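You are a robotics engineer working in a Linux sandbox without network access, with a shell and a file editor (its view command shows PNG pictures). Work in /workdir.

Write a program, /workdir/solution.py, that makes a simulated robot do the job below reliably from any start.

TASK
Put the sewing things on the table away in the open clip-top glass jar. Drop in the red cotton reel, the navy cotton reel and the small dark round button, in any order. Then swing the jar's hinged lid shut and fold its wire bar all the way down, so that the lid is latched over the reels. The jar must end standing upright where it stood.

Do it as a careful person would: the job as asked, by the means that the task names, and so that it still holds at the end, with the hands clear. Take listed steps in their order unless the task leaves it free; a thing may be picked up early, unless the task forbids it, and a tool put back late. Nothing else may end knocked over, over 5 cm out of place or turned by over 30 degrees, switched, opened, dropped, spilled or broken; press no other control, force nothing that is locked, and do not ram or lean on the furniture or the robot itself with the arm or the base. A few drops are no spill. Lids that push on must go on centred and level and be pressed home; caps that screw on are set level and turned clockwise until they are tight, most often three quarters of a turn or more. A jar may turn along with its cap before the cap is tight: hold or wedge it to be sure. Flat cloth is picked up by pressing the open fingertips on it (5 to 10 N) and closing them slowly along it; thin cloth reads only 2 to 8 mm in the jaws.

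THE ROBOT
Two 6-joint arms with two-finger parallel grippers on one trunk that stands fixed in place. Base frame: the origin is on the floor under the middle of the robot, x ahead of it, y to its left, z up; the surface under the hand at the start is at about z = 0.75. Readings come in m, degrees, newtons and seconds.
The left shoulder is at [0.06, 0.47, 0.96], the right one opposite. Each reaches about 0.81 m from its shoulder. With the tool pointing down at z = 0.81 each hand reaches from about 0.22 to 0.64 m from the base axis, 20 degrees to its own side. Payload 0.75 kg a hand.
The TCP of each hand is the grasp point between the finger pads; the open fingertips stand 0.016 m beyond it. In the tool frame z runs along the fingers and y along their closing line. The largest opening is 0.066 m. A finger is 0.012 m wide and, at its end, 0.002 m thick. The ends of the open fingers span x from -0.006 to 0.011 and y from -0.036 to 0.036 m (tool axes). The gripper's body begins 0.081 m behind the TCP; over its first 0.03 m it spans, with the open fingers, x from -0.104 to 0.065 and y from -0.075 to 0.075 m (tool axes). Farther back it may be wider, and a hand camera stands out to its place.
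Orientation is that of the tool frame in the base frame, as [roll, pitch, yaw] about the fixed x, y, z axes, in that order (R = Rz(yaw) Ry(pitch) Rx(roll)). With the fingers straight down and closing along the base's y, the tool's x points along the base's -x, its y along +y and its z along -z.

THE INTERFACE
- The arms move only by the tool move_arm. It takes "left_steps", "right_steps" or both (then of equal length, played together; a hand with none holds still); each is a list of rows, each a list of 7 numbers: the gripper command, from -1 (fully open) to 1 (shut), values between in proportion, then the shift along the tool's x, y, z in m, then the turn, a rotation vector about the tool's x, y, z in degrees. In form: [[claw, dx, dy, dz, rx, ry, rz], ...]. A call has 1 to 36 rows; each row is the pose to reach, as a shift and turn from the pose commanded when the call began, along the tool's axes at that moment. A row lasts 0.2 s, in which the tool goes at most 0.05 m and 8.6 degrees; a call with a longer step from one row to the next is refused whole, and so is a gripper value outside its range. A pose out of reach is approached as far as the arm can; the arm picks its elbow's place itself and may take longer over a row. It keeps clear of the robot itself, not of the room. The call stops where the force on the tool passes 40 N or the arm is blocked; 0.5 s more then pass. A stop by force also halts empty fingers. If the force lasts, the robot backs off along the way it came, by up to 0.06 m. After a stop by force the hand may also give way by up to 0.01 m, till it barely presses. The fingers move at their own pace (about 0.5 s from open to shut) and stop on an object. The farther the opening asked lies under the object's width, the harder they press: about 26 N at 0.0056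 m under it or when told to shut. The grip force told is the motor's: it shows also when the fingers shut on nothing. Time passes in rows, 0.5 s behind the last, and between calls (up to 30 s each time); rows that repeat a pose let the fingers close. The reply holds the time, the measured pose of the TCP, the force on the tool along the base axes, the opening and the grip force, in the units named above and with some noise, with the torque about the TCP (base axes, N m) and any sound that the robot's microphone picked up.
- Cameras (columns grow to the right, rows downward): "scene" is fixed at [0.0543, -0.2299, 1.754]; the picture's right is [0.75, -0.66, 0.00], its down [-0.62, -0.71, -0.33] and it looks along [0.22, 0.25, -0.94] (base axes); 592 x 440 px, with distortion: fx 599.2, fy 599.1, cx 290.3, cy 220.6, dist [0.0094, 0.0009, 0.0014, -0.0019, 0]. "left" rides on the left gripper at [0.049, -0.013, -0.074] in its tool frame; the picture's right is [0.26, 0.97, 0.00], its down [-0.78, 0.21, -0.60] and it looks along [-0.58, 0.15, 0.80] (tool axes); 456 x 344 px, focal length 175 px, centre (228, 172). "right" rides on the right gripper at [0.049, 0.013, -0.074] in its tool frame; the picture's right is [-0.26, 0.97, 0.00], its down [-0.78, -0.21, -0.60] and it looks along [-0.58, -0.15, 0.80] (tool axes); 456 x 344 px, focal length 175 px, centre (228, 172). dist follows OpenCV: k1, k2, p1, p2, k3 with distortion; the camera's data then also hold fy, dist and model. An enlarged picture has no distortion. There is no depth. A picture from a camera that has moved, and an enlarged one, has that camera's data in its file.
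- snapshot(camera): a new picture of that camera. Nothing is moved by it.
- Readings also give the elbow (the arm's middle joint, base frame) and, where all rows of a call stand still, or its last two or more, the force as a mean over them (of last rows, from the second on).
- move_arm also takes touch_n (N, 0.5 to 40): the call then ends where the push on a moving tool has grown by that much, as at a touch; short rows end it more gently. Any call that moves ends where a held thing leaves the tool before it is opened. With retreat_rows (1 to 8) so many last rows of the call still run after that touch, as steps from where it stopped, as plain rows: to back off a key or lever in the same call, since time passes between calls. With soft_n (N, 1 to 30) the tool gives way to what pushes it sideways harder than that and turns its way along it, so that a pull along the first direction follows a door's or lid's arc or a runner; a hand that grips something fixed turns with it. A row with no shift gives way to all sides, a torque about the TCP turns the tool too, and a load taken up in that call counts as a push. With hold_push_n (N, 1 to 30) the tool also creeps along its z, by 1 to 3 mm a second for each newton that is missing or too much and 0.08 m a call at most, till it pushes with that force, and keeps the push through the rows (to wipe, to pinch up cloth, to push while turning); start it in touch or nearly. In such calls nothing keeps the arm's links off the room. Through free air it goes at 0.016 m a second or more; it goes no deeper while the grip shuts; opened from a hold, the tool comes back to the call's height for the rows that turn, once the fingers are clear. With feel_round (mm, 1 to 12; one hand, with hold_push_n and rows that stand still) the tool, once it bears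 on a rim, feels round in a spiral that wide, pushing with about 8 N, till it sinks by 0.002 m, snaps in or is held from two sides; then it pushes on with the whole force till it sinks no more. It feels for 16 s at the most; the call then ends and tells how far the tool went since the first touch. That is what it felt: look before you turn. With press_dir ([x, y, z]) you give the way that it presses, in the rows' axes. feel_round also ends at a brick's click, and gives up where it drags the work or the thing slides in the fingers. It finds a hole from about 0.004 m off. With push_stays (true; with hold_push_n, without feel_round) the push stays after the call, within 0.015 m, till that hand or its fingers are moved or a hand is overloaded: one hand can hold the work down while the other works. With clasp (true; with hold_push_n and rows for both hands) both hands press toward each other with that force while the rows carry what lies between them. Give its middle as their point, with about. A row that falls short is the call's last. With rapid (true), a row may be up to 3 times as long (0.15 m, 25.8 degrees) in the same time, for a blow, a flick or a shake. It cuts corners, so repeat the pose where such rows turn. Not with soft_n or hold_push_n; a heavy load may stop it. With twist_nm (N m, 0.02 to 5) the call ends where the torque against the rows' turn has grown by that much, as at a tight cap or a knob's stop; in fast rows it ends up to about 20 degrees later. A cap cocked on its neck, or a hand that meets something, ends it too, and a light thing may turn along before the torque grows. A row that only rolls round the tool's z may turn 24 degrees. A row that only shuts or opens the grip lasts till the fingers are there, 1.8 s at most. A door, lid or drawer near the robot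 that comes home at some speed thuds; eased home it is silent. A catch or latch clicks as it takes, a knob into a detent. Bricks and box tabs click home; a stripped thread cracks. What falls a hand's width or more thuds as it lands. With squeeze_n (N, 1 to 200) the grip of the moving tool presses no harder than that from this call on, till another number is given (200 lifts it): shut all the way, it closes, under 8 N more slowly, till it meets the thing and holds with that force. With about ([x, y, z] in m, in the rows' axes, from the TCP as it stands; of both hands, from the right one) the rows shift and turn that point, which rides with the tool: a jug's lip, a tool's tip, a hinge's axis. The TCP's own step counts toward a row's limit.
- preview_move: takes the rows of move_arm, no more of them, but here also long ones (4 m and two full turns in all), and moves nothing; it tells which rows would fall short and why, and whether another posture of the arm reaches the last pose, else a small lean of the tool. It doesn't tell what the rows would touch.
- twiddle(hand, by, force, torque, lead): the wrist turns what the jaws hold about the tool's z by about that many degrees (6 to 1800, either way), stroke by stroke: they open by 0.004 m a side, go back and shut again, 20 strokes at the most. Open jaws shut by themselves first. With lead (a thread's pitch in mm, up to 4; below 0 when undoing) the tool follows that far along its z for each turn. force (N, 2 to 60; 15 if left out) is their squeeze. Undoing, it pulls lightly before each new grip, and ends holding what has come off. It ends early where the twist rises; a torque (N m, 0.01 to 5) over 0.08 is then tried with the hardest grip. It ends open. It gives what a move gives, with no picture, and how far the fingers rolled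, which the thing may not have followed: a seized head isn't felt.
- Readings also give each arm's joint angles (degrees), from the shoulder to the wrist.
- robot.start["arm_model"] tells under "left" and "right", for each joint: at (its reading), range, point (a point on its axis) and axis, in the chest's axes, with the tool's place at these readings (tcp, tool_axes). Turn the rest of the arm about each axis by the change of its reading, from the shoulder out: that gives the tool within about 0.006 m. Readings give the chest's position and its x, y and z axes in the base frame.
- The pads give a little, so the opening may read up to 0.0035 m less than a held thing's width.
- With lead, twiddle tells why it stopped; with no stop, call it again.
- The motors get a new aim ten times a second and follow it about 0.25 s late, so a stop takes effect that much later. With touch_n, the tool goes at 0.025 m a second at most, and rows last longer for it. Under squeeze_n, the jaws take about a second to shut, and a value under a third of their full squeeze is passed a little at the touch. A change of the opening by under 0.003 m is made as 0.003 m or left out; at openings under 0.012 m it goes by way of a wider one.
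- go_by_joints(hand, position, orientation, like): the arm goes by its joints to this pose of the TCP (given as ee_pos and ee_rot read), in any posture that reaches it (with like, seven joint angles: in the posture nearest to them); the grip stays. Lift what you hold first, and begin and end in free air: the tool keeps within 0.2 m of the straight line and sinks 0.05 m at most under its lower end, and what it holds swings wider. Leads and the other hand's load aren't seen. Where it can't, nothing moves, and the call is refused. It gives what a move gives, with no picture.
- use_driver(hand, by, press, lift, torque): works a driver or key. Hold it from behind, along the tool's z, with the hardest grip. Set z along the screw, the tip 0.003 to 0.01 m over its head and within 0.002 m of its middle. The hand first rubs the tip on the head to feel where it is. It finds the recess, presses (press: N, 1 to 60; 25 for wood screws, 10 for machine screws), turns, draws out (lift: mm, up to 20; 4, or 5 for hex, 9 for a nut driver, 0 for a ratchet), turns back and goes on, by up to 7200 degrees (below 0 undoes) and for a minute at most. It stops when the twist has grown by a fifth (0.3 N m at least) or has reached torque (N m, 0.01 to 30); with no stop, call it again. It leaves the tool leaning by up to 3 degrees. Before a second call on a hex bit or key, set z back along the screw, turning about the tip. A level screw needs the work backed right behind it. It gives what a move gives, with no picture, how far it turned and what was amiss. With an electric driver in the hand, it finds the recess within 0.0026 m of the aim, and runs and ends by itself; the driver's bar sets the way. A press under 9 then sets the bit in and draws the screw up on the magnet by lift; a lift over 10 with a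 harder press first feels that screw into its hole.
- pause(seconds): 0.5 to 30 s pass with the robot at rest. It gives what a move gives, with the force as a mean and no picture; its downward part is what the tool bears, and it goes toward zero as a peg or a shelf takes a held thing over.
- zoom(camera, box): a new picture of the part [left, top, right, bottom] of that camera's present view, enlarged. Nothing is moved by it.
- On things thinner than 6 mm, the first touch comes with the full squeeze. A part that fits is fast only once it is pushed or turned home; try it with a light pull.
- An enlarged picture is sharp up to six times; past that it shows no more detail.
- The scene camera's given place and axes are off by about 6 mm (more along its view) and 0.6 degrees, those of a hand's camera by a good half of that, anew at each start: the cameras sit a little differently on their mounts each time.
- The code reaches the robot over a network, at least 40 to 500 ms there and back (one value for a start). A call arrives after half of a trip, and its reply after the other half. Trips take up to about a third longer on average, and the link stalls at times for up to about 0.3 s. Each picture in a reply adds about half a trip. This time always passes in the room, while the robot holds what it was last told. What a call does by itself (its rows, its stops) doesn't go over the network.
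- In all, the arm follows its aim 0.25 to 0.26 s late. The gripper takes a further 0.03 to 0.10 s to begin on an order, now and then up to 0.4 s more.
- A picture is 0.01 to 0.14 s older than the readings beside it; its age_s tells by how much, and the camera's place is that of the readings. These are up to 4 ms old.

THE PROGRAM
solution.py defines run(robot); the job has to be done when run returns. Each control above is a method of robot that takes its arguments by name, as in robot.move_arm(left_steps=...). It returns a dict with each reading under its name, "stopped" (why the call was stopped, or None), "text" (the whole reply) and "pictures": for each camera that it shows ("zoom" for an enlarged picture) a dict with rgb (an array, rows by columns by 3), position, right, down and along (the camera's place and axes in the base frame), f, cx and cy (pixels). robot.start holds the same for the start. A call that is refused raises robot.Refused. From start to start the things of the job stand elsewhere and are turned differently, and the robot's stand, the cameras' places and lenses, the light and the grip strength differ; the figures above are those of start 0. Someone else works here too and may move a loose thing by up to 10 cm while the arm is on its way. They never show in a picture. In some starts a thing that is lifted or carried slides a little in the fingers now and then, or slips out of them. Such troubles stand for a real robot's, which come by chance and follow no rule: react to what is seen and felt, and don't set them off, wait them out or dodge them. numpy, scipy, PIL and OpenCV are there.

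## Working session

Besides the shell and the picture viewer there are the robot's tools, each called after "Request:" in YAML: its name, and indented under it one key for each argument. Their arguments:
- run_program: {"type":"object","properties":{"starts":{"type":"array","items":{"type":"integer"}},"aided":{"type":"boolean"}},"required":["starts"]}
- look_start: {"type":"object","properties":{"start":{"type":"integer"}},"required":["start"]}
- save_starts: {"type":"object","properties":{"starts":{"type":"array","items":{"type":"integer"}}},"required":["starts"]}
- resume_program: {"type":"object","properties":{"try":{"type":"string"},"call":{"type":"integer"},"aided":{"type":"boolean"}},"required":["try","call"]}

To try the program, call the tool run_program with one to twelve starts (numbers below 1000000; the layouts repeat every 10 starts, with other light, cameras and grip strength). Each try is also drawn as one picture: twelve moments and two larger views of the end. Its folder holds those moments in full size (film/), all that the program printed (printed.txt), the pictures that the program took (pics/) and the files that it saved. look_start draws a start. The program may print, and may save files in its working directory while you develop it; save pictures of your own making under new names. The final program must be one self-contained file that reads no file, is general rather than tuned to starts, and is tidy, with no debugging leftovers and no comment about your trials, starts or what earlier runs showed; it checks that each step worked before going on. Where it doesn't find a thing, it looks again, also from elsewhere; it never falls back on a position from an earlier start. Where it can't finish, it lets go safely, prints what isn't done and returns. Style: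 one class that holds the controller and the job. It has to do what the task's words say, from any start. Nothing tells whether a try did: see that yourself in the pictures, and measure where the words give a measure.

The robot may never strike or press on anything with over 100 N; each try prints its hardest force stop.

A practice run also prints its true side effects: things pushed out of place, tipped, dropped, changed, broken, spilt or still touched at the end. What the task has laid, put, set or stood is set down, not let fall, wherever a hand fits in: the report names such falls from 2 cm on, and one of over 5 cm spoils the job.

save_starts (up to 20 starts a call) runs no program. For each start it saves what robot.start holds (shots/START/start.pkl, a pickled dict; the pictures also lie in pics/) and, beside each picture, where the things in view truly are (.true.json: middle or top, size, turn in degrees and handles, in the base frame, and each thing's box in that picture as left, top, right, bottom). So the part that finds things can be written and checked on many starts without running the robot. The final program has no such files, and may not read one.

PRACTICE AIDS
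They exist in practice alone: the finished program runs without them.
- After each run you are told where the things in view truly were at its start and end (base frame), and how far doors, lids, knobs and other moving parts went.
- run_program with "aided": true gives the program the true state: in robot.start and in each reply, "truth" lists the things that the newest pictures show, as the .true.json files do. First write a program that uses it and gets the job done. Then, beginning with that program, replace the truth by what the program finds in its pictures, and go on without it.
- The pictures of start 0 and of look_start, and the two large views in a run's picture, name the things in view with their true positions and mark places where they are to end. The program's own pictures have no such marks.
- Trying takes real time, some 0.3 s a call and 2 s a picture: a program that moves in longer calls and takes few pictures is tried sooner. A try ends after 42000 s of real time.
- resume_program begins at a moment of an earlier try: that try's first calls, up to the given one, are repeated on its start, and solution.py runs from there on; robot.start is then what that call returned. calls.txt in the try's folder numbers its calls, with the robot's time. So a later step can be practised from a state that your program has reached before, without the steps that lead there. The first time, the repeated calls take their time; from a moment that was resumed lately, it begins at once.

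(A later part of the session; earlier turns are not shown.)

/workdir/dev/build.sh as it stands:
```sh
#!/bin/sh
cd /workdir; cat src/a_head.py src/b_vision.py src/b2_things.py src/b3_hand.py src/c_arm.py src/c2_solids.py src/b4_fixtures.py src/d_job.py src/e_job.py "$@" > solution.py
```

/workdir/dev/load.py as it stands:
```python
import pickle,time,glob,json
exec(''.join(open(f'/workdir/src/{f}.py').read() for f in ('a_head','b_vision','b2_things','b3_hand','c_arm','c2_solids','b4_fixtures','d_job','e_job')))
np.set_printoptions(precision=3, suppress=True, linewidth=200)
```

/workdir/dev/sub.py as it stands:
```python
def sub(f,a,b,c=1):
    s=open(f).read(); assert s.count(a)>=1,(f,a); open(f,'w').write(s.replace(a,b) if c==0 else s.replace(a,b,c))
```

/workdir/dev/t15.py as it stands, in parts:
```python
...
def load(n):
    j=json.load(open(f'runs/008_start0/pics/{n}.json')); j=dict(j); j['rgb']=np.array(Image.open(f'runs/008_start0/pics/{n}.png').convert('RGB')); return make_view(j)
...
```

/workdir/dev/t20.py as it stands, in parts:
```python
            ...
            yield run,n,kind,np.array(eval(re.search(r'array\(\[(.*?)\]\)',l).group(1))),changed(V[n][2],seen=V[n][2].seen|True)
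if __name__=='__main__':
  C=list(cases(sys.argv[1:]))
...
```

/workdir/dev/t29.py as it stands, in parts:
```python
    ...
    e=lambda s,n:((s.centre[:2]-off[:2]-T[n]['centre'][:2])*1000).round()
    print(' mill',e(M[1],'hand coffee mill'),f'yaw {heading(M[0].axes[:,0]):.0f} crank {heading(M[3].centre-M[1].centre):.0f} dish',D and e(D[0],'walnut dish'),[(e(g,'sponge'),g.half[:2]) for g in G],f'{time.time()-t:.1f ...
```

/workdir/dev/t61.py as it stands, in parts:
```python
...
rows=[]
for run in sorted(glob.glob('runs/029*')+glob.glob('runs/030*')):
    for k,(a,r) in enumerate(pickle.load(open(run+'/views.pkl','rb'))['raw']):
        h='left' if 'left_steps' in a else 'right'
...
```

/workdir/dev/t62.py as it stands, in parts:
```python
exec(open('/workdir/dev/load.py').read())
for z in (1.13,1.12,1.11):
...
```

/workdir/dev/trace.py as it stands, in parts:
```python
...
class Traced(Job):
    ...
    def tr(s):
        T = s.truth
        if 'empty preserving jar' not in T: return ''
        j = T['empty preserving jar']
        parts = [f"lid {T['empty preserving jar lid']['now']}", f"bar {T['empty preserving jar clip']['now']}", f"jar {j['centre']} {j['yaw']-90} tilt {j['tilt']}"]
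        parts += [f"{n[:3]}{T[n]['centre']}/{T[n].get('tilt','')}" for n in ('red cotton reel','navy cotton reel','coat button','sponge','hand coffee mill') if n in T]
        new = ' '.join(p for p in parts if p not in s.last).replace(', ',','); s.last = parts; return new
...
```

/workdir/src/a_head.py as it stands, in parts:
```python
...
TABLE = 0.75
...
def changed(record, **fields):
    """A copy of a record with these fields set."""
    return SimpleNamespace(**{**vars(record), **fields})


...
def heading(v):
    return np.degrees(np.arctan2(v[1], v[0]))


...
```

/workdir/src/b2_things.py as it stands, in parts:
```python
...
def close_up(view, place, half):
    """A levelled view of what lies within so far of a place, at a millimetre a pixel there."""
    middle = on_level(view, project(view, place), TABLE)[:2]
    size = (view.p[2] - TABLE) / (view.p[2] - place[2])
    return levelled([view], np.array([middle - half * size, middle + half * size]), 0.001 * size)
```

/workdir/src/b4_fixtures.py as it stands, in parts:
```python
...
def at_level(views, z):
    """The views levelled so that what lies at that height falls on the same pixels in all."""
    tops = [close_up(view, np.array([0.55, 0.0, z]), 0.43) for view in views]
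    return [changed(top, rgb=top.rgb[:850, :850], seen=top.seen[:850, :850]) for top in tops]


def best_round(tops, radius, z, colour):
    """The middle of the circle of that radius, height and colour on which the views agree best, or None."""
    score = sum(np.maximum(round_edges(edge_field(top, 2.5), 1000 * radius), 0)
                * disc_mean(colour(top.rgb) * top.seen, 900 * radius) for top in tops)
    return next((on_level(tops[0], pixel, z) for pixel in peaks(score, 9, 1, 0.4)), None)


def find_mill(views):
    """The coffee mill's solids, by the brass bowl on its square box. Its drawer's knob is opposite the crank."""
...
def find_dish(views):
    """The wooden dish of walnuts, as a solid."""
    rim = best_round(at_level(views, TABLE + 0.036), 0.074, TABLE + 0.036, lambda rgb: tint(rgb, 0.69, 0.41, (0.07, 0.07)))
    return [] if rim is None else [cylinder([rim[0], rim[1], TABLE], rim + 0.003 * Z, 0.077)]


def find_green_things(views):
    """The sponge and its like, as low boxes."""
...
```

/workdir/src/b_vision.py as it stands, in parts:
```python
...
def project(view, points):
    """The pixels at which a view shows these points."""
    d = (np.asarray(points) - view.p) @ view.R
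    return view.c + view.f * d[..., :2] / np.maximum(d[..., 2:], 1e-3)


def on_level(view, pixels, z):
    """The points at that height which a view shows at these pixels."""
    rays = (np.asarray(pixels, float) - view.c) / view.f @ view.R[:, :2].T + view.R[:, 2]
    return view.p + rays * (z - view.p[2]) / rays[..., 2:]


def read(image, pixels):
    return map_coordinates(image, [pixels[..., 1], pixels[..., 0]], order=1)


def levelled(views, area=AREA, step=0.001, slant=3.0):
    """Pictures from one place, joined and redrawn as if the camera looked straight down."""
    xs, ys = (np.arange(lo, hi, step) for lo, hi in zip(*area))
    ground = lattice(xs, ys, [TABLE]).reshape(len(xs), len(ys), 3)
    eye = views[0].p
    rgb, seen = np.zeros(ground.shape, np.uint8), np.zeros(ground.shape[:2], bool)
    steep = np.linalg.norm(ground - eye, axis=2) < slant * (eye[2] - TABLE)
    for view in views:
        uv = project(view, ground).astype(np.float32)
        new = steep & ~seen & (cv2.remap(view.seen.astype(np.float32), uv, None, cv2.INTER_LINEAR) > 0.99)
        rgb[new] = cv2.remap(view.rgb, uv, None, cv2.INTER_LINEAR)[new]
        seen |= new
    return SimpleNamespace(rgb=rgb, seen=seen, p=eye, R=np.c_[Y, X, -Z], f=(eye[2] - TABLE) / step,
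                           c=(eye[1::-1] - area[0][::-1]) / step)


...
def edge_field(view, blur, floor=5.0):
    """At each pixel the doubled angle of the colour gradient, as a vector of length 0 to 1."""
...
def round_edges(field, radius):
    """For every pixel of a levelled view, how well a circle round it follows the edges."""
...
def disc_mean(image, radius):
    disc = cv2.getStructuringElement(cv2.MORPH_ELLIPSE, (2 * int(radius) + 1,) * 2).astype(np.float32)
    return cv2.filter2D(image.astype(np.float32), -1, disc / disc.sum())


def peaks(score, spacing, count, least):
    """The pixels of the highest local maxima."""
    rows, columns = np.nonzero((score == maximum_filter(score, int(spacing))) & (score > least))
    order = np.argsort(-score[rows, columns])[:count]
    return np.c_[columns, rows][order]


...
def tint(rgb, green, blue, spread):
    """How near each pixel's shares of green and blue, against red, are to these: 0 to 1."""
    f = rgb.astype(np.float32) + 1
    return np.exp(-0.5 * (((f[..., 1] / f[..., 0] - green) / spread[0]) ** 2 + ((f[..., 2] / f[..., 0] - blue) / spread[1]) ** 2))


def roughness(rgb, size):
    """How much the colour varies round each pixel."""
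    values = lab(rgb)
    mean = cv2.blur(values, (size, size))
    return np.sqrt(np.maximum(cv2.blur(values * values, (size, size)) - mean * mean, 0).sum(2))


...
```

```bash
cd /workdir; cat > dev/t63.py <<'EOF'
exec(open('/workdir/dev/load.py').read())
import sys
def survey_views(d):
    D=pickle.load(open(d+'/views.pkl','rb'))
    c=D['cloths'][1]; rgb=cv2.imdecode(c.rgb,1); seen=np.unpackbits(c.seen)[:rgb.shape[0]*rgb.shape[1]].reshape(rgb.shape[:2]).astype(bool)
    truth=D['views'][5][7]
    return [changed(c,rgb=rgb,seen=seen)]+[v[2] for v in D['views'][:6]],truth
if __name__=='__main__':
    views,truth=survey_views(sys.argv[1])
    tops=at_level(views,TABLE+.153)
    m=np.array(truth['hand coffee mill']['centre']); m[2]=TABLE+.153
    u,v=project(tops[0],m).astype(int)
    rows=[[],[],[]]
    for t in tops:
        col=tint(t.rgb,0.77,0.29,(0.09,0.09))*(roughness(t.rgb,5)>2)*t.seen
        e=np.maximum(round_edges(edge_field(t,2.5),54),0); dm=disc_mean(col,48.6)
        sl=np.s_[v-110:v+110,u-110:u+110]
        s2=np.s_[v-20:v+20,u-20:u+20]
        print(round(float(e[s2].max()),2),round(float(dm[s2].max()),2),round(float((e*dm)[s2].max()),2), np.median(t.rgb[v-30:v+30,u-30:u+30].reshape(-1,3),0))
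        rows[0].append(t.rgb[sl]); rows[1].append(np.dstack([(255*col[sl]).astype(np.uint8)]*3)); rows[2].append(np.dstack([(255*e[sl]).astype(np.uint8)]*3))
    cv2.imwrite('tmp/mill.png',np.vstack([np.hstack(r) for r in rows])[...,::-1])
EOF
python dev/t63.py runs/031_start122
```

```text
0.24 0.2 0.03 [0. 0. 0.]
0.29 0.34 0.09 [108.  85.  40.]
0.16 0.2 0.03 [0. 0. 0.]
0.39 0.38 0.14 [109.  86.  40.]
0.14 0.15 0.02 [0. 0. 0.]
0.0 0.0 0.0 [0. 0. 0.]
0.3 0.52 0.15 [117.  91.  40.]
```

View /workdir/tmp/mill.png

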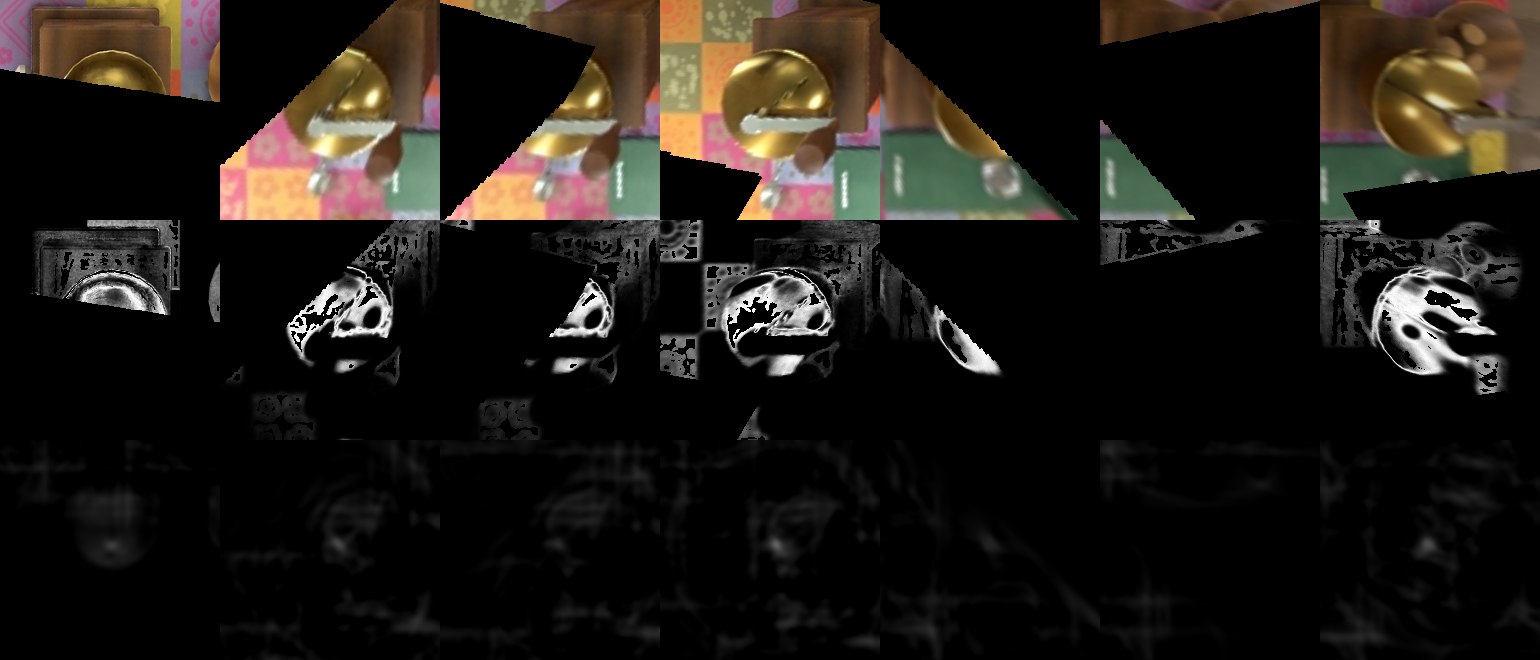

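```bash
cd /workdir && cat > dev/t64.py <<'EOF'
import sys
__name__='x'
exec(open('/workdir/dev/t63.py').read())
from multiprocessing import Pool
def one(d):
    views,truth=survey_views(d); out=d[5:]
    D=pickle.load(open(d+'/views.pkl','rb')); 
    for name,rad,z,col in (('hand coffee mill',.054,TABLE+.153,lambda rgb: tint(rgb, 0.77, 0.29, (0.09, 0.09)) * (roughness(rgb, 5) > 2)),('walnut dish',.074,TABLE+.036,lambda rgb: tint(rgb, 0.69, 0.41, (0.07, 0.07)))):
        tops=at_level(views,z)
        each=[np.maximum(round_edges(edge_field(top, 2.5), 1000 * rad), 0)* disc_mean(col(top.rgb) * top.seen, 900 * rad) for top in tops]
        score=sum(each); cover=sum(disc_mean(t.seen,1000*rad)**2 for t in tops)
        for sc in (score,score/np.maximum(cover,1.5)):
            pk=peaks(sc,61,2,0)
            e=on_level(tops[0],pk[0],z)[:2]-truth[name]['centre'][:2]
            out+=f" | {sc[pk[0][1],pk[0][0]]:.2f} {sc[pk[1][1],pk[1][0]]:.2f}"
        out+=f" c{cover[pk[0][1],pk[0][0]]:.1f} {(e*1000).round()}"
    return out
import os
cv2.setNumThreads(1)
for d in sorted(glob.glob('runs/029*')+glob.glob('runs/030*')+glob.glob('runs/031*')): print(one(d),flush=True)
EOF
python dev/t64.py
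```

```text
029_start100 | 0.80 0.18 | 0.18 0.04 c4.5 [  6. -10.] | 1.07 0.30 | 0.24 0.07 c4.5 [  6. -10.]
029_start101 | 0.45 0.19 | 0.14 0.07 c3.3 [15.  2.] | 0.81 0.28 | 0.21 0.06 c3.9 [14.  1.]
029_start102 | 0.54 0.18 | 0.15 0.05 c3.6 [-7. -8.] | 0.98 0.30 | 0.22 0.07 c4.5 [ -7. -10.]
029_start103 | 0.46 0.13 | 0.14 0.06 c3.4 [-13.  -6.] | 0.57 0.35 | 0.19 0.06 c3.0 [-14.  -8.]
029_start104 | 0.83 0.13 | 0.17 0.05 c5.0 [3. 0.] | 0.74 0.25 | 0.17 0.06 c4.3 [ 3. -3.]
029_start105 | 0.77 0.13 | 0.19 0.05 c4.0 [-7.  2.] | 0.65 0.21 | 0.20 0.06 c3.3 [-7.  0.]
029_start106 | 1.02 0.21 | 0.24 0.07 c4.2 [ 7. -5.] | 0.87 0.26 | 0.22 0.06 c3.9 [ 8. -6.]
029_start107 | 1.08 0.17 | 0.22 0.06 c4.9 [-6.  4.] | 0.79 0.28 | 0.19 0.05 c4.2 [-6.  2.]
029_start108 | 0.65 0.11 | 0.16 0.04 c4.0 [-12. -13.] | 0.53 0.21 | 0.16 0.07 c3.3 [-10. -18.]
029_start109 | 0.60 0.18 | 0.17 0.06 c3.6 [-16.  -1.] | 0.61 0.25 | 0.20 0.08 c3.1 [-15.  -5.]
030_start110 | 0.77 0.15 | 0.19 0.05 c4.1 [ -6. -12.] | 1.00 0.30 | 0.22 0.07 c4.6 [ -6. -13.]
030_start111 | 0.88 0.14 | 0.18 0.08 c5.0 [-16.  -2.] | 0.98 0.29 | 0.22 0.07 c4.5 [-15.  -5.]
030_start112 | 0.81 0.20 | 0.20 0.05 c4.1 [3. 8.] | 0.73 0.24 | 0.20 0.07 c3.6 [4. 8.]
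030_start113 | 0.72 0.18 | 0.18 0.06 c4.0 [-2.  7.] | 0.90 0.30 | 0.25 0.05 c3.5 [0. 7.]
030_start114 | 0.95 0.17 | 0.19 0.05 c5.0 [4. 2.] | 0.84 0.28 | 0.21 0.07 c4.0 [7. 0.]
030_start115 | 0.53 0.20 | 0.15 0.05 c3.6 [-1. 13.] | 0.68 0.28 | 0.18 0.07 c3.7 [-1. 14.]
030_start116 | 1.03 0.14 | 0.23 0.05 c4.5 [-1. 11.] | 0.66 0.22 | 0.18 0.04 c3.6 [ 1. 10.]
030_start117 | 1.06 0.14 | 0.21 0.04 c5.0 [ -4. -17.] | 0.88 0.25 | 0.22 0.06 c4.1 [ -3. -17.]
030_start118 | 0.72 0.22 | 0.19 0.06 c3.7 [ 4. -3.] | 0.69 0.27 | 0.20 0.08 c3.5 [ 5. -6.]
030_start119 | 0.60 0.19 | 0.15 0.06 c4.0 [ 2. -1.] | 0.62 0.22 | 0.18 0.06 c3.4 [ 4. -2.]
031_start120 | 0.67 0.14 | 0.15 0.04 c4.3 [ 0. -1.] | 0.95 0.28 | 0.21 0.07 c4.5 [ 1. -4.]
031_start121 | 0.68 0.14 | 0.16 0.07 c4.3 [-5. -2.] | 0.94 0.26 | 0.21 0.06 c4.5 [-4. -3.]
031_start122 | 0.36 0.14 | 0.12 0.03 c3.1 [-7.  3.] | 0.87 0.28 | 0.20 0.06 c4.3 [-5.  3.]
031_start123 | 0.72 0.12 | 0.17 0.04 c4.3 [8. 8.] | 0.87 0.29 | 0.25 0.05 c3.5 [9. 9.]
031_start124 | 0.42 0.12 | 0.11 0.05 c3.8 [ 1. -6.] | 0.48 0.18 | 0.15 0.06 c3.2 [ 2. -8.]
031_start125 | 0.89 0.20 | 0.19 0.06 c4.7 [-2.  6.] | 0.97 0.27 | 0.22 0.07 c4.4 [2. 6.]
031_start126 | 0.89 0.22 | 0.22 0.09 c4.1 [14. -9.] | 1.06 0.24 | 0.25 0.06 c4.2 [ 18. -10.]
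031_start127 | 1.02 0.13 | 0.21 0.05 c4.8 [-11.  -3.] | 0.93 0.22 | 0.24 0.06 c3.9 [-11.  -5.]
031_start128 | 0.77 0.11 | 0.17 0.06 c4.6 [ 6. -1.] | 0.78 0.26 | 0.18 0.06 c4.3 [ 5. -1.]
031_start129 | 0.54 0.11 | 0.12 0.04 c4.7 [-22.  11.] | 0.92 0.22 | 0.22 0.04 c4.2 [-19.   6.]
```

```bash
cd /workdir && python - <<'EOF'
import sys; sys.path.insert(0,'dev')
from sub import sub
sub('src/b_vision.py','xs, ys = (np.arange(lo, hi, step) for lo, hi in zip(*area))','xs, ys = (lo + step * np.arange(round((hi - lo) / step)) for lo, hi in zip(*area))')
sub('src/b4_fixtures.py','''    tops = [close_up(view, np.array([0.55, 0.0, z]), 0.43) for view in views]
    return [changed(top, rgb=top.rgb[:850, :850], seen=top.seen[:850, :850]) for top in tops]
''','''    return [close_up(view, np.array([0.55, 0.0, z]), 0.425) for view in views]
''')
sub('src/b4_fixtures.py','peaks(score, 9, 1, 0.4)','peaks(score, 9, 1, 0.23)')
EOF
cat > dev/t65.py <<'EOF'
import sys
__name__='x'
exec(open('/workdir/dev/t63.py').read())
rng=np.random.default_rng(0)
views,truth=survey_views('runs/031_start122')
print({close_up(v,np.r_[rng.uniform(.2,.6),rng.uniform(-.3,.3),rng.uniform(.75,.8)],.06).rgb.shape for v in views for _ in range(150)}, levelled(views[:1]).rgb.shape)
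for d in sorted(glob.glob('runs/029*')+glob.glob('runs/030*')+glob.glob('runs/031*')):
    views,T=survey_views(d)
    M=find_mill(views); D=find_dish(views); G=find_green_things(views)
    e=lambda s,n:((s.centre[:2]-T[n]['centre'][:2])*1000).round()
    g=min(G,key=lambda g:np.linalg.norm(e(g,'sponge')))
    print(d[5:],'mill',e(M[1],'hand coffee mill'),f'yaw {heading(M[0].axes[:,0]):.0f} crank {heading(M[3].centre-M[1].centre):.0f} dish',D and e(D[0],'walnut dish'),'sponge',e(g,'sponge'),g.half[:2],'other near',[x.centre[:2] for x in G if x is not g and x.centre[0]<.7])
EOF
python dev/t65.py
```

```text
{(120, 120, 3)} (740, 1000, 3)
029_start100 mill [  6. -10.] yaw 0 crank 90 dish [  6. -10.] sponge [  6. -11.] [0.051 0.036] other near []
029_start101 mill [15.  2.] yaw 0 crank 80 dish [14.  1.] sponge [14. -3.] [0.05  0.035] other near []
029_start102 mill [-7. -8.] yaw 0 crank 90 dish [ -7. -10.] sponge [ -6. -11.] [0.051 0.036] other near []
029_start103 mill [-13.  -6.] yaw 2 crank 90 dish [-14.  -9.] sponge [-13. -10.] [0.051 0.036] other near []
029_start104 mill [3. 0.] yaw 0 crank 85 dish [ 3. -3.] sponge [ 5. -7.] [0.052 0.035] other near []
029_start105 mill [-7.  2.] yaw 0 crank 90 dish [-7.  0.] sponge [-6. -1.] [0.05  0.035] other near []
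029_start106 mill [ 7. -5.] yaw 0 crank 90 dish [ 8. -6.] sponge [ 9. -7.] [0.052 0.036] other near []
029_start107 mill [-6.  4.] yaw 0 crank 90 dish [-6.  2.] sponge [-5.  1.] [0.051 0.036] other near []
029_start108 mill [-12. -13.] yaw 88 crank 85 dish [-10. -18.] sponge [ -8. -21.] [0.051 0.035] other near []
029_start109 mill [-16.  -1.] yaw 2 crank 90 dish [-15.  -5.] sponge [-12.  -7.] [0.052 0.036] other near []
030_start110 mill [ -6. -12.] yaw 0 crank 85 dish [ -6. -13.] sponge [ -5. -16.] [0.052 0.035] other near []
030_start111 mill [-16.  -3.] yaw 0 crank 90 dish [-15.  -5.] sponge [-14.  -6.] [0.05  0.036] other near []
030_start112 mill [3. 8.] yaw 0 crank 90 dish [4. 8.] sponge [5. 5.] [0.052 0.035] other near []
030_start113 mill [-2.  7.] yaw 0 crank 80 dish [0. 7.] sponge [-0.  6.] [0.051 0.036] other near []
030_start114 mill [4. 2.] yaw 88 crank 85 dish [7. 0.] sponge [ 9. -1.] [0.052 0.035] other near []
030_start115 mill [-2. 13.] yaw 0 crank 90 dish [-1. 14.] sponge [-2. 14.] [0.051 0.036] other near []
030_start116 mill [-1. 11.] yaw 0 crank 90 dish [ 1. 10.] sponge [1. 9.] [0.053 0.037] other near []
030_start117 mill [ -4. -17.] yaw 0 crank 90 dish [ -3. -17.] sponge [ -4. -18.] [0.051 0.036] other near []
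030_start118 mill [ 4. -3.] yaw 0 crank 90 dish [ 5. -6.] sponge [  7. -10.] [0.052 0.035] other near []
030_start119 mill [ 2. -1.] yaw 0 crank 80 dish [ 4. -2.] sponge [ 6. -5.] [0.052 0.036] other near []
031_start120 mill [ 0. -1.] yaw 0 crank 90 dish [ 1. -4.] sponge [ 2. -5.] [0.051 0.035] other near []
031_start121 mill [-5. -2.] yaw 0 crank 85 dish [-4. -3.] sponge [-3. -3.] [0.051 0.036] other near []
031_start122 mill [-7.  4.] yaw 0 crank 90 dish [-5.  3.] sponge [-4.  3.] [0.051 0.036] other near []
031_start123 mill [9. 8.] yaw 0 crank 85 dish [9. 8.] sponge [9. 6.] [0.051 0.036] other near []
031_start124 mill [ 1. -6.] yaw 0 crank 85 dish [ 2. -8.] sponge [  3. -11.] [0.052 0.036] other near []
031_start125 mill [-2.  6.] yaw 88 crank 85 dish [2. 6.] sponge [1. 7.] [0.051 0.037] other near []
031_start126 mill [14. -9.] yaw 0 crank 90 dish [ 17. -10.] sponge [ 17. -10.] [0.05  0.036] other near []
031_start127 mill [-12.  -3.] yaw 0 crank 90 dish [-11.  -5.] sponge [-11.  -6.] [0.051 0.036] other near []
031_start128 mill [ 6. -1.] yaw 0 crank 85 dish [ 5. -1.] sponge [ 5. -3.] [0.051 0.036] other near []
031_start129 mill [-23.  11.] yaw 3 crank 80 dish [-19.   6.] sponge [-17.   5.] [0.051 0.035] other near []
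```

```bash
cd /workdir; dev/build.sh; python dev/lint.py; cp solution.py tmp/solution_v2.py; dev/build.sh dev/trace.py
```

```text
unused ['__init__']
undefined {'setback'}
unknown attrs set()
no doc: ['unit', 'heading', 'read', 'lab', 'disc_mean', 'closed', 'bar_outline', 'shoulder', 'angle_between', 'thing_solid', 'opening_for', 'cheapest', 'run', '__init__', 'joints', 'left_to_do']
1530
```

Request:
run_program:
  starts: [130,131,132,133,134,135,136,137,138,139]
  aided: true

```text
start 130: the program ran to its end; ended at 396 s after 229 calls; force stops 0; side effects: none; picture: runs/032_start130/film.png
truly, at the start (base frame, m): red cotton reel middle [0.404, 0.036, 0.767], turned 158.0 degrees; empty preserving jar middle [0.277, -0.022, 0.82], turned -139.0 degrees; navy cotton reel middle [0.412, -0.271, 0.767], turned -37.0 degrees; coat button middle [0.356, -0.221, 0.752], turned -114.0 degrees; empty preserving jar lid middle [0.328, -0.082, 0.932], turned to 115.0 degrees (shut 0.0, open 115.0); empty preserving jar clip middle [0.231, 0.032, 0.888], turned to 110.0 degrees (shut 0.0, open 110.0); coffee mill crank middle [0.6, 0.107, 0.944], turned to -0.0 degrees (shut 0.0, open 360.0); sponge middle [0.43, 0.25, 0.766]; hand coffee mill middle [0.6, 0.05, 0.833], turned 0.0 degrees; coffee mill drawer middle [0.6, 0.025, 0.792], turned 0.0 degrees
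truly, at the end (base frame, m): red cotton reel middle [0.259, -0.035, 0.769], turned 90.0 degrees; empty preserving jar middle [0.277, -0.023, 0.82], turned -139.0 degrees; navy cotton reel middle [0.297, -0.038, 0.769], turned -116.0 degrees; coat button middle [0.28, -0.008, 0.757], turned -165.0 degrees; empty preserving jar lid middle [0.277, -0.023, 0.899], turned to -0.0 degrees (shut 0.0, open 115.0); empty preserving jar clip middle [0.242, 0.018, 0.858], turned to -0.0 degrees (shut 0.0, open 110.0); sponge middle [0.43, 0.25, 0.766]
truly, parts that move: empty preserving jar lid turns from 0 (shut) to 115 (open) degrees: 115 at the start, -0 to 115 on the way, -0 at the end; empty preserving jar clip turns from 0 (shut) to 110 (open) degrees: 110 at the start, -0 to 110 on the way, -0 at the end; coffee mill crank turns from 0 (shut) to 360 (open) degrees: -0 at the start, -0 to -0 on the way, -0 at the end; nutcracker lever turns from 0 (shut) to 85 (open) degrees: 85 at the start, 85 to 85 on the way, 85 at the end

start 131: the program ran to its end; ended at 313 s after 220 calls; force stops 0; side effects: none; picture: runs/032_start131/film.png
truly, at the start (base frame, m): red cotton reel middle [0.451, 0.134, 0.767], turned 7.0 degrees; empty preserving jar middle [0.362, 0.001, 0.82], turned 36.0 degrees; navy cotton reel middle [0.441, -0.121, 0.767], turned -107.0 degrees; coat button middle [0.256, -0.166, 0.752], turned -126.0 degrees; empty preserving jar lid middle [0.316, 0.065, 0.932], turned to 115.0 degrees (shut 0.0, open 115.0); empty preserving jar clip middle [0.404, -0.056, 0.888], turned to 110.0 degrees (shut 0.0, open 110.0); coffee mill crank middle [0.65, 0.157, 0.944], turned to -0.0 degrees (shut 0.0, open 360.0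); sponge middle [0.48, 0.3, 0.766]
truly, at the end (base frame, m): red cotton reel middle [0.371, -0.018, 0.77], turned -36.0 degrees; empty preserving jar middle [0.362, 0.001, 0.82], turned 36.0 degrees; navy cotton reel middle [0.372, 0.023, 0.769], turned 153.0 degrees; empty preserving jar lid middle [0.362, 0.001, 0.899], turned to -0.0 degrees (shut 0.0, open 115.0); empty preserving jar clip middle [0.394, -0.042, 0.858], turned to 0.0 degrees (shut 0.0, open 110.0); sponge middle [0.48, 0.3, 0.766]
truly, parts that move: empty preserving jar lid turns from 0 (shut) to 115 (open) degrees: 115 at the start, -0 to 115 on the way, -0 at the end; empty preserving jar clip turns from 0 (shut) to 110 (open) degrees: 110 at the start, -0 to 110 on the way, 0 at the end; coffee mill crank turns from 0 (shut) to 360 (open) degrees: -0 at the start, -0 to -0 on the way, -0 at the end; nutcracker lever turns from 0 (shut) to 85 (open) degrees: 85 at the start, 85 to 85 on the way, 85 at the end

start 132: the program ran to its end; ended at 352 s after 237 calls; force stops 0; side effects: none; picture: runs/032_start132/film.png
truly, at the start (base frame, m): red cotton reel middle [0.375, 0.072, 0.767], turned 37.0 degrees; empty preserving jar middle [0.41, -0.04, 0.82], turned 126.0 degrees; navy cotton reel middle [0.233, -0.171, 0.767], turned 139.0 degrees; coat button middle [0.41, -0.166, 0.752], turned 159.0 degrees; empty preserving jar lid middle [0.346, -0.087, 0.932], turned to 115.0 degrees (shut 0.0, open 115.0); empty preserving jar clip middle [0.467, 0.002, 0.888], turned to 110.0 degrees (shut 0.0, open 110.0); coffee mill crank middle [0.6, 0.107, 0.944], turned to -0.0 degrees (shut 0.0, open 360.0); sponge middle [0.43, 0.25, 0.766]; hand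 coffee mill middle [0.6, 0.05, 0.833], turned 0.0 degrees; coffee mill drawer middle [0.6, 0.025, 0.792], turned 0.0 degrees
truly, at the end (base frame, m): red cotton reel middle [0.4, -0.03, 0.769], turned 62.0 degrees; empty preserving jar middle [0.41, -0.04, 0.82], turned 126.0 degrees; navy cotton reel middle [0.394, -0.061, 0.769], turned -128.0 degrees; coat button middle [0.428, -0.05, 0.757], turned 95.0 degrees; empty preserving jar lid middle [0.41, -0.04, 0.899], turned to -0.0 degrees (shut 0.0, open 115.0); empty preserving jar clip middle [0.453, -0.008, 0.858], turned to 0.2 degrees (shut 0.0, open 110.0); sponge middle [0.43, 0.25, 0.766]
truly, parts that move: empty preserving jar lid turns from 0 (shut) to 115 (open) degrees: 115 at the start, -0 to 115 on the way, -0 at the end; empty preserving jar clip turns from 0 (shut) to 110 (open) degrees: 110 at the start, 0.2 to 110 on the way, 0.2 at the end; coffee mill crank turns from 0 (shut) to 360 (open) degrees: -0 at the start, -0 to -0 on the way, -0 at the end; nutcracker lever turns from 0 (shut) to 85 (open) degrees: 85 at the start, 85 to 85 on the way, 85 at the end
Setback: the reel isn't where it was seen.

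start 133: the program ran to its end; ended at 413 s after 225 calls; force stops 0; side effects: none; picture: runs/032_start133/film.png
truly, at the start (base frame, m): red cotton reel middle [0.488, 0.147, 0.767], turned -35.0 degrees; empty preserving jar middle [0.41, -0.008, 0.82], turned 76.0 degrees; navy cotton reel middle [0.586, -0.204, 0.767], turned -148.0 degrees; coat button middle [0.272, -0.028, 0.752], turned 87.0 degrees; empty preserving jar lid middle [0.334, 0.011, 0.932], turned to 115.0 degrees (shut 0.0, open 115.0); empty preserving jar clip middle [0.479, -0.025, 0.888], turned to 110.0 degrees (shut 0.0, open 110.0)
truly, at the end (base frame, m): red cotton reel middle [0.422, 0.006, 0.769], turned 28.0 degrees; empty preserving jar middle [0.41, -0.008, 0.82], turned 76.0 degrees; navy cotton reel middle [0.394, -0.02, 0.769], turned -75.0 degrees; empty preserving jar lid middle [0.41, -0.008, 0.899], turned to -0.0 degrees (shut 0.0, open 115.0); empty preserving jar clip middle [0.462, -0.021, 0.858], turned to 0.1 degrees (shut 0.0, open 110.0); sponge middle [0.53, 0.3, 0.766]
truly, parts that move: empty preserving jar lid turns from 0 (shut) to 115 (open) degrees: 115 at the start, -0 to 115 on the way, -0 at the end; empty preserving jar clip turns from 0 (shut) to 110 (open) degrees: 110 at the start, 0.1 to 110 on the way, 0.1 at the end; coffee mill crank turns from 0 (shut) to 360 (open) degrees: -0 at the start, -0 to -0 on the way, -0 at the end; nutcracker lever turns from 0 (shut) to 85 (open) degrees: 85 at the start, 85 to 85 on the way, 85 at the end

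start 134: the program ran to its end; ended at 350 s after 235 calls; force stops 0; side effects: none; picture: runs/032_start134/film.png
truly, at the start (base frame, m): red cotton reel middle [0.213, 0.151, 0.767], turned 43.0 degrees; empty preserving jar middle [0.374, -0.011, 0.82], turned 54.0 degrees; navy cotton reel middle [0.409, -0.224, 0.767], turned 48.0 degrees; coat button middle [0.242, 0.067, 0.752], turned 150.0 degrees; empty preserving jar lid middle [0.31, 0.035, 0.932], turned to 115.0 degrees (shut 0.0, open 115.0); empty preserving jar clip middle [0.431, -0.052, 0.888], turned to 110.0 degrees (shut 0.0, open 110.0); coffee mill crank middle [0.6, 0.157, 0.944], turned to -0.0 degrees (shut 0.0, open 360.0); sponge middle [0.43, 0.3, 0.766]; hand coffee mill middle [0.6, 0.1, 0.833], turned 0.0 degrees; coffee mill drawer middle [0.6, 0.075, 0.792], turned 0.0 degrees
truly, at the end (base frame, m): red cotton reel middle [0.373, -0.025, 0.772], turned 147.0 degrees; empty preserving jar middle [0.374, -0.011, 0.82], turned 54.0 degrees; navy cotton reel middle [0.372, 0.011, 0.776], turned -140.0 degrees; coat button middle [0.345, -0.01, 0.757], turned 1.0 degrees; empty preserving jar lid middle [0.374, -0.011, 0.899], turned to -0.0 degrees (shut 0.0, open 115.0); empty preserving jar clip middle [0.418, -0.043, 0.858], turned to -0.0 degrees (shut 0.0, open 110.0); sponge middle [0.43, 0.3, 0.766]
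truly, parts that move: empty preserving jar lid turns from 0 (shut) to 115 (open) degrees: 115 at the start, -0 to 115 on the way, -0 at the end; empty preserving jar clip turns from 0 (shut) to 110 (open) degrees: 110 at the start, -0 to 110 on the way, -0 at the end; coffee mill crank turns from 0 (shut) to 360 (open) degrees: -0 at the start, -0 to -0 on the way, -0 at the end; nutcracker lever turns from 0 (shut) to 85 (open) degrees: 85 at the start, 85 to 85 on the way, 85 at the end

start 135: the program ran to its end; ended at 344 s after 228 calls; force stops 0; side effects: none; picture: runs/032_start135/film.png
truly, at the start (base frame, m): red cotton reel middle [0.295, 0.155, 0.767], turned -57.0 degrees; empty preserving jar middle [0.416, 0.146, 0.82], turned 7.0 degrees; navy cotton reel middle [0.295, -0.146, 0.767], turned -115.0 degrees; coat button middle [0.279, 0.046, 0.752], turned -102.0 degrees; empty preserving jar lid middle [0.406, 0.224, 0.932], turned to 115.0 degrees (shut 0.0, open 115.0); empty preserving jar clip middle [0.425, 0.076, 0.888], turned to 110.0 degrees (shut 0.0, open 110.0); coffee mill crank middle [0.6, 0.157, 0.944], turned to -0.0 degrees (shut 0.0, open 360.0); sponge middle [0.43, 0.3, 0.766]; walnut middle [0.578, 0.312, 0.769], turned -120.0 degrees; walnut middle [0.6, 0.275, 0.769], turned 0.0 degrees; walnut dish middle [0.6, 0.3, 0.768], turned -90.0 degrees; walnut middle [0.622, 0.313, 0.769], turned 120.0 degrees; hand coffee mill middle [0.6, 0.1, 0.833], turned 0.0 degrees; nutcracker lever middle [0.82, 0.311, 0.932], turned to 85.0 degrees (shut 0.0, open 85.0); coffee mill drawer middle [0.6, 0.075, 0.792], turned 0.0 degrees
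truly, at the end (base frame, m): red cotton reel middle [0.413, 0.137, 0.772], turned 26.0 degrees; empty preserving jar middle [0.416, 0.147, 0.82], turned 7.0 degrees; empty preserving jar lid middle [0.416, 0.147, 0.899], turned to -0.0 degrees (shut 0.0, open 115.0); empty preserving jar clip middle [0.423, 0.093, 0.858], turned to 0.0 degrees (shut 0.0, open 110.0); sponge middle [0.43, 0.3, 0.766]; coffee mill crank middle [0.6, 0.157, 0.944], turned to -0.0 degrees (shut 0.0, open 360.0)
truly, parts that move: empty preserving jar lid turns from 0 (shut) to 115 (open) degrees: 115 at the start, -0 to 115 on the way, -0 at the end; empty preserving jar clip turns from 0 (shut) to 110 (open) degrees: 110 at the start, -0 to 110 on the way, 0 at the end; coffee mill crank turns from 0 (shut) to 360 (open) degrees: -0 at the start, -0 to -0 on the way, -0 at the end; nutcracker lever turns from 0 (shut) to 85 (open) degrees: 85 at the start, 85 to 85 on the way, 85 at the end

start 136: the program ran to its end; ended at 379 s after 226 calls; force stops 0; side effects: none; picture: runs/032_start136/film.png
truly, at the start (base frame, m): red cotton reel middle [0.308, 0.298, 0.767], turned 30.0 degrees; empty preserving jar middle [0.315, 0.174, 0.82], turned 144.0 degrees; navy cotton reel middle [0.314, -0.084, 0.767], turned -171.0 degrees; coat button middle [0.308, 0.051, 0.752], turned 39.0 degrees; empty preserving jar lid middle [0.269, 0.11, 0.932], turned to 115.0 degrees (shut 0.0, open 115.0); empty preserving jar clip middle [0.356, 0.232, 0.888], turned to 110.0 degrees (shut 0.0, open 110.0); coffee mill crank middle [0.6, 0.207, 0.944], turned to -0.0 degrees (shut 0.0, open 360.0); sponge middle [0.43, 0.35, 0.766]; walnut middle [0.578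, 0.362, 0.769], turned -120.0 degrees; walnut middle [0.6, 0.325, 0.769], turned 0.0 degrees; walnut dish middle [0.6, 0.35, 0.768], turned -90.0 degrees; walnut middle [0.622, 0.363, 0.769], turned 120.0 degrees
truly, at the end (base frame, m): red cotton reel middle [0.33, 0.174, 0.772], turned -30.0 degrees; empty preserving jar middle [0.315, 0.173, 0.82], turned 145.0 degrees; navy cotton reel middle [0.296, 0.18, 0.769], turned 42.0 degrees; coat button middle [0.322, 0.202, 0.757], turned 20.0 degrees; empty preserving jar lid middle [0.315, 0.173, 0.899], turned to -0.0 degrees (shut 0.0, open 115.0); empty preserving jar clip middle [0.346, 0.217, 0.858], turned to -0.0 degrees (shut 0.0, open 110.0); sponge middle [0.43, 0.35, 0.766]; coffee mill crank middle [0.6, 0.207, 0.944], turned to -0.0 degrees (shut 0.0, open 360.0); walnut middle [0.578, 0.362, 0.769], turned -120.0 degrees
truly, parts that move: empty preserving jar lid turns from 0 (shut) to 115 (open) degrees: 115 at the start, -0 to 115 on the way, -0 at the end; empty preserving jar clip turns from 0 (shut) to 110 (open) degrees: 110 at the start, -0 to 110 on the way, -0 at the end; coffee mill crank turns from 0 (shut) to 360 (open) degrees: -0 at the start, -0 to -0 on the way, -0 at the end; nutcracker lever turns from 0 (shut) to 85 (open) degrees: 85 at the start, 85 to 85 on the way, 85 at the end

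start 137: the program ran to its end; ended at 392 s after 291 calls; force stops 0; side effects: none; picture: runs/032_start137/film.png
truly, at the start (base frame, m): red cotton reel middle [0.31, 0.339, 0.767], turned 39.0 degrees; empty preserving jar middle [0.415, 0.153, 0.82], turned -154.0 degrees; navy cotton reel middle [0.355, -0.216, 0.767], turned 8.0 degrees; coat button middle [0.275, 0.137, 0.752], turned 100.0 degrees; empty preserving jar lid middle [0.449, 0.082, 0.932], turned to 115.0 degrees (shut 0.0, open 115.0); empty preserving jar clip middle [0.384, 0.217, 0.888], turned to 110.0 degrees (shut 0.0, open 110.0); coffee mill crank middle [0.6, 0.207, 0.944], turned to -0.0 degrees (shut 0.0, open 360.0); sponge middle [0.43, 0.35, 0.766]
truly, at the end (base frame, m): red cotton reel middle [0.424, 0.132, 0.769], turned 18.0 degrees; empty preserving jar middle [0.415, 0.152, 0.82], turned -154.0 degrees; navy cotton reel middle [0.4, 0.166, 0.771], turned -127.0 degrees; coat button middle [0.418, 0.16, 0.757], turned 160.0 degrees; empty preserving jar lid middle [0.415, 0.152, 0.899], turned to -0.0 degrees (shut 0.0, open 115.0); empty preserving jar clip middle [0.392, 0.201, 0.858], turned to 0.1 degrees (shut 0.0, open 110.0); sponge middle [0.43, 0.35, 0.766]; coffee mill crank middle [0.6, 0.207, 0.944], turned to -0.0 degrees (shut 0.0, open 360.0); walnut middle [0.578, 0.362, 0.769], turned -120.0 degrees
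truly, parts that move: empty preserving jar lid turns from 0 (shut) to 115 (open) degrees: 115 at the start, -0 to 115 on the way, -0 at the end; empty preserving jar clip turns from 0 (shut) to 110 (open) degrees: 110 at the start, 0.1 to 110 on the way, 0.1 at the end; coffee mill crank turns from 0 (shut) to 360 (open) degrees: -0 at the start, -0 to -0 on the way, -0 at the end; nutcracker lever turns from 0 (shut) to 85 (open) degrees: 85 at the start, 85 to 85 on the way, 85 at the end
Setback: the button isn't where it was seen.

start 138: the program ran to its end; ended at 349 s after 228 calls; force stops 0; side effects: none; picture: runs/032_start138/film.png
truly, at the start (base frame, m): red cotton reel middle [0.351, 0.202, 0.767], turned 69.0 degrees; empty preserving jar middle [0.322, 0.044, 0.82], turned -30.0 degrees; navy cotton reel middle [0.379, -0.145, 0.767], turned -4.0 degrees; coat button middle [0.443, -0.07, 0.752], turned 55.0 degrees; empty preserving jar lid middle [0.361, 0.113, 0.932], turned to 115.0 degrees (shut 0.0, open 115.0); empty preserving jar clip middle [0.287, -0.018, 0.888], turned to 110.0 degrees (shut 0.0, open 110.0); coffee mill crank middle [0.6, 0.157, 0.944], turned to -0.0 degrees (shut 0.0, open 360.0); sponge middle [0.43, 0.3, 0.766]; hand coffee mill middle [0.6, 0.1, 0.833], turned 0.0 degrees; coffee mill drawer middle [0.6, 0.075, 0.792], turned 0.0 degrees
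truly, at the end (base frame, m): red cotton reel middle [0.334, 0.047, 0.775], turned 33.0 degrees; empty preserving jar middle [0.322, 0.045, 0.82], turned -30.0 degrees; navy cotton reel middle [0.301, 0.038, 0.779], turned -91.0 degrees; empty preserving jar lid middle [0.322, 0.045, 0.899], turned to -0.0 degrees (shut 0.0, open 115.0); empty preserving jar clip middle [0.296, -0.002, 0.858], turned to -0.0 degrees (shut 0.0, open 110.0); sponge middle [0.43, 0.3, 0.766]; coffee mill crank middle [0.6, 0.157, 0.944], turned to -0.0 degrees (shut 0.0, open 360.0); walnut middle [0.578, 0.312, 0.769], turned -120.0 degrees
truly, parts that move: empty preserving jar lid turns from 0 (shut) to 115 (open) degrees: 115 at the start, -0 to 115 on the way, -0 at the end; empty preserving jar clip turns from 0 (shut) to 110 (open) degrees: 110 at the start, -0 to 110 on the way, -0 at the end; coffee mill crank turns from 0 (shut) to 360 (open) degrees: -0 at the start, -0 to -0 on the way, -0 at the end; nutcracker lever turns from 0 (shut) to 85 (open) degrees: 85 at the start, 85 to 85 on the way, 85 at the end

start 139: the program ran to its end; ended at 387 s after 232 calls; force stops 0; side effects: none; picture: runs/032_start139/film.png
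truly, at the start (base frame, m): red cotton reel middle [0.328, 0.115, 0.767], turned -136.0 degrees; empty preserving jar middle [0.407, -0.004, 0.82], turned -81.0 degrees; navy cotton reel middle [0.503, -0.084, 0.767], turned -106.0 degrees; coat button middle [0.459, -0.153, 0.752], turned -11.0 degrees; empty preserving jar lid middle [0.485, 0.008, 0.932], turned to 115.0 degrees (shut 0.0, open 115.0); empty preserving jar clip middle [0.337, -0.015, 0.888], turned to 110.0 degrees (shut 0.0, open 110.0); coffee mill crank middle [0.65, 0.157, 0.944], turned to -0.0 degrees (shut 0.0, open 360.0); sponge middle [0.48, 0.3, 0.766]
truly, at the end (base frame, m): red cotton reel middle [0.412, -0.022, 0.772], turned -19.0 degrees; empty preserving jar middle [0.408, -0.005, 0.82], turned -80.0 degrees; navy cotton reel middle [0.402, 0.005, 0.772], turned 38.0 degrees; empty preserving jar lid middle [0.408, -0.005, 0.899], turned to -0.0 degrees (shut 0.0, open 115.0); empty preserving jar clip middle [0.355, -0.014, 0.858], turned to -0.0 degrees (shut 0.0, open 110.0); sponge middle [0.48, 0.3, 0.766]
truly, parts that move: empty preserving jar lid turns from 0 (shut) to 115 (open) degrees: 115 at the start, -0 to 115 on the way, -0 at the end; empty preserving jar clip turns from 0 (shut) to 110 (open) degrees: 110 at the start, -0 to 110 on the way, -0 at the end; coffee mill crank turns from 0 (shut) to 360 (open) degrees: -0 at the start, -0 to -0 on the way, -0 at the end; nutcracker lever turns from 0 (shut) to 85 (open) degrees: 85 at the start, 85 to 85 on the way, 85 at the end
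```

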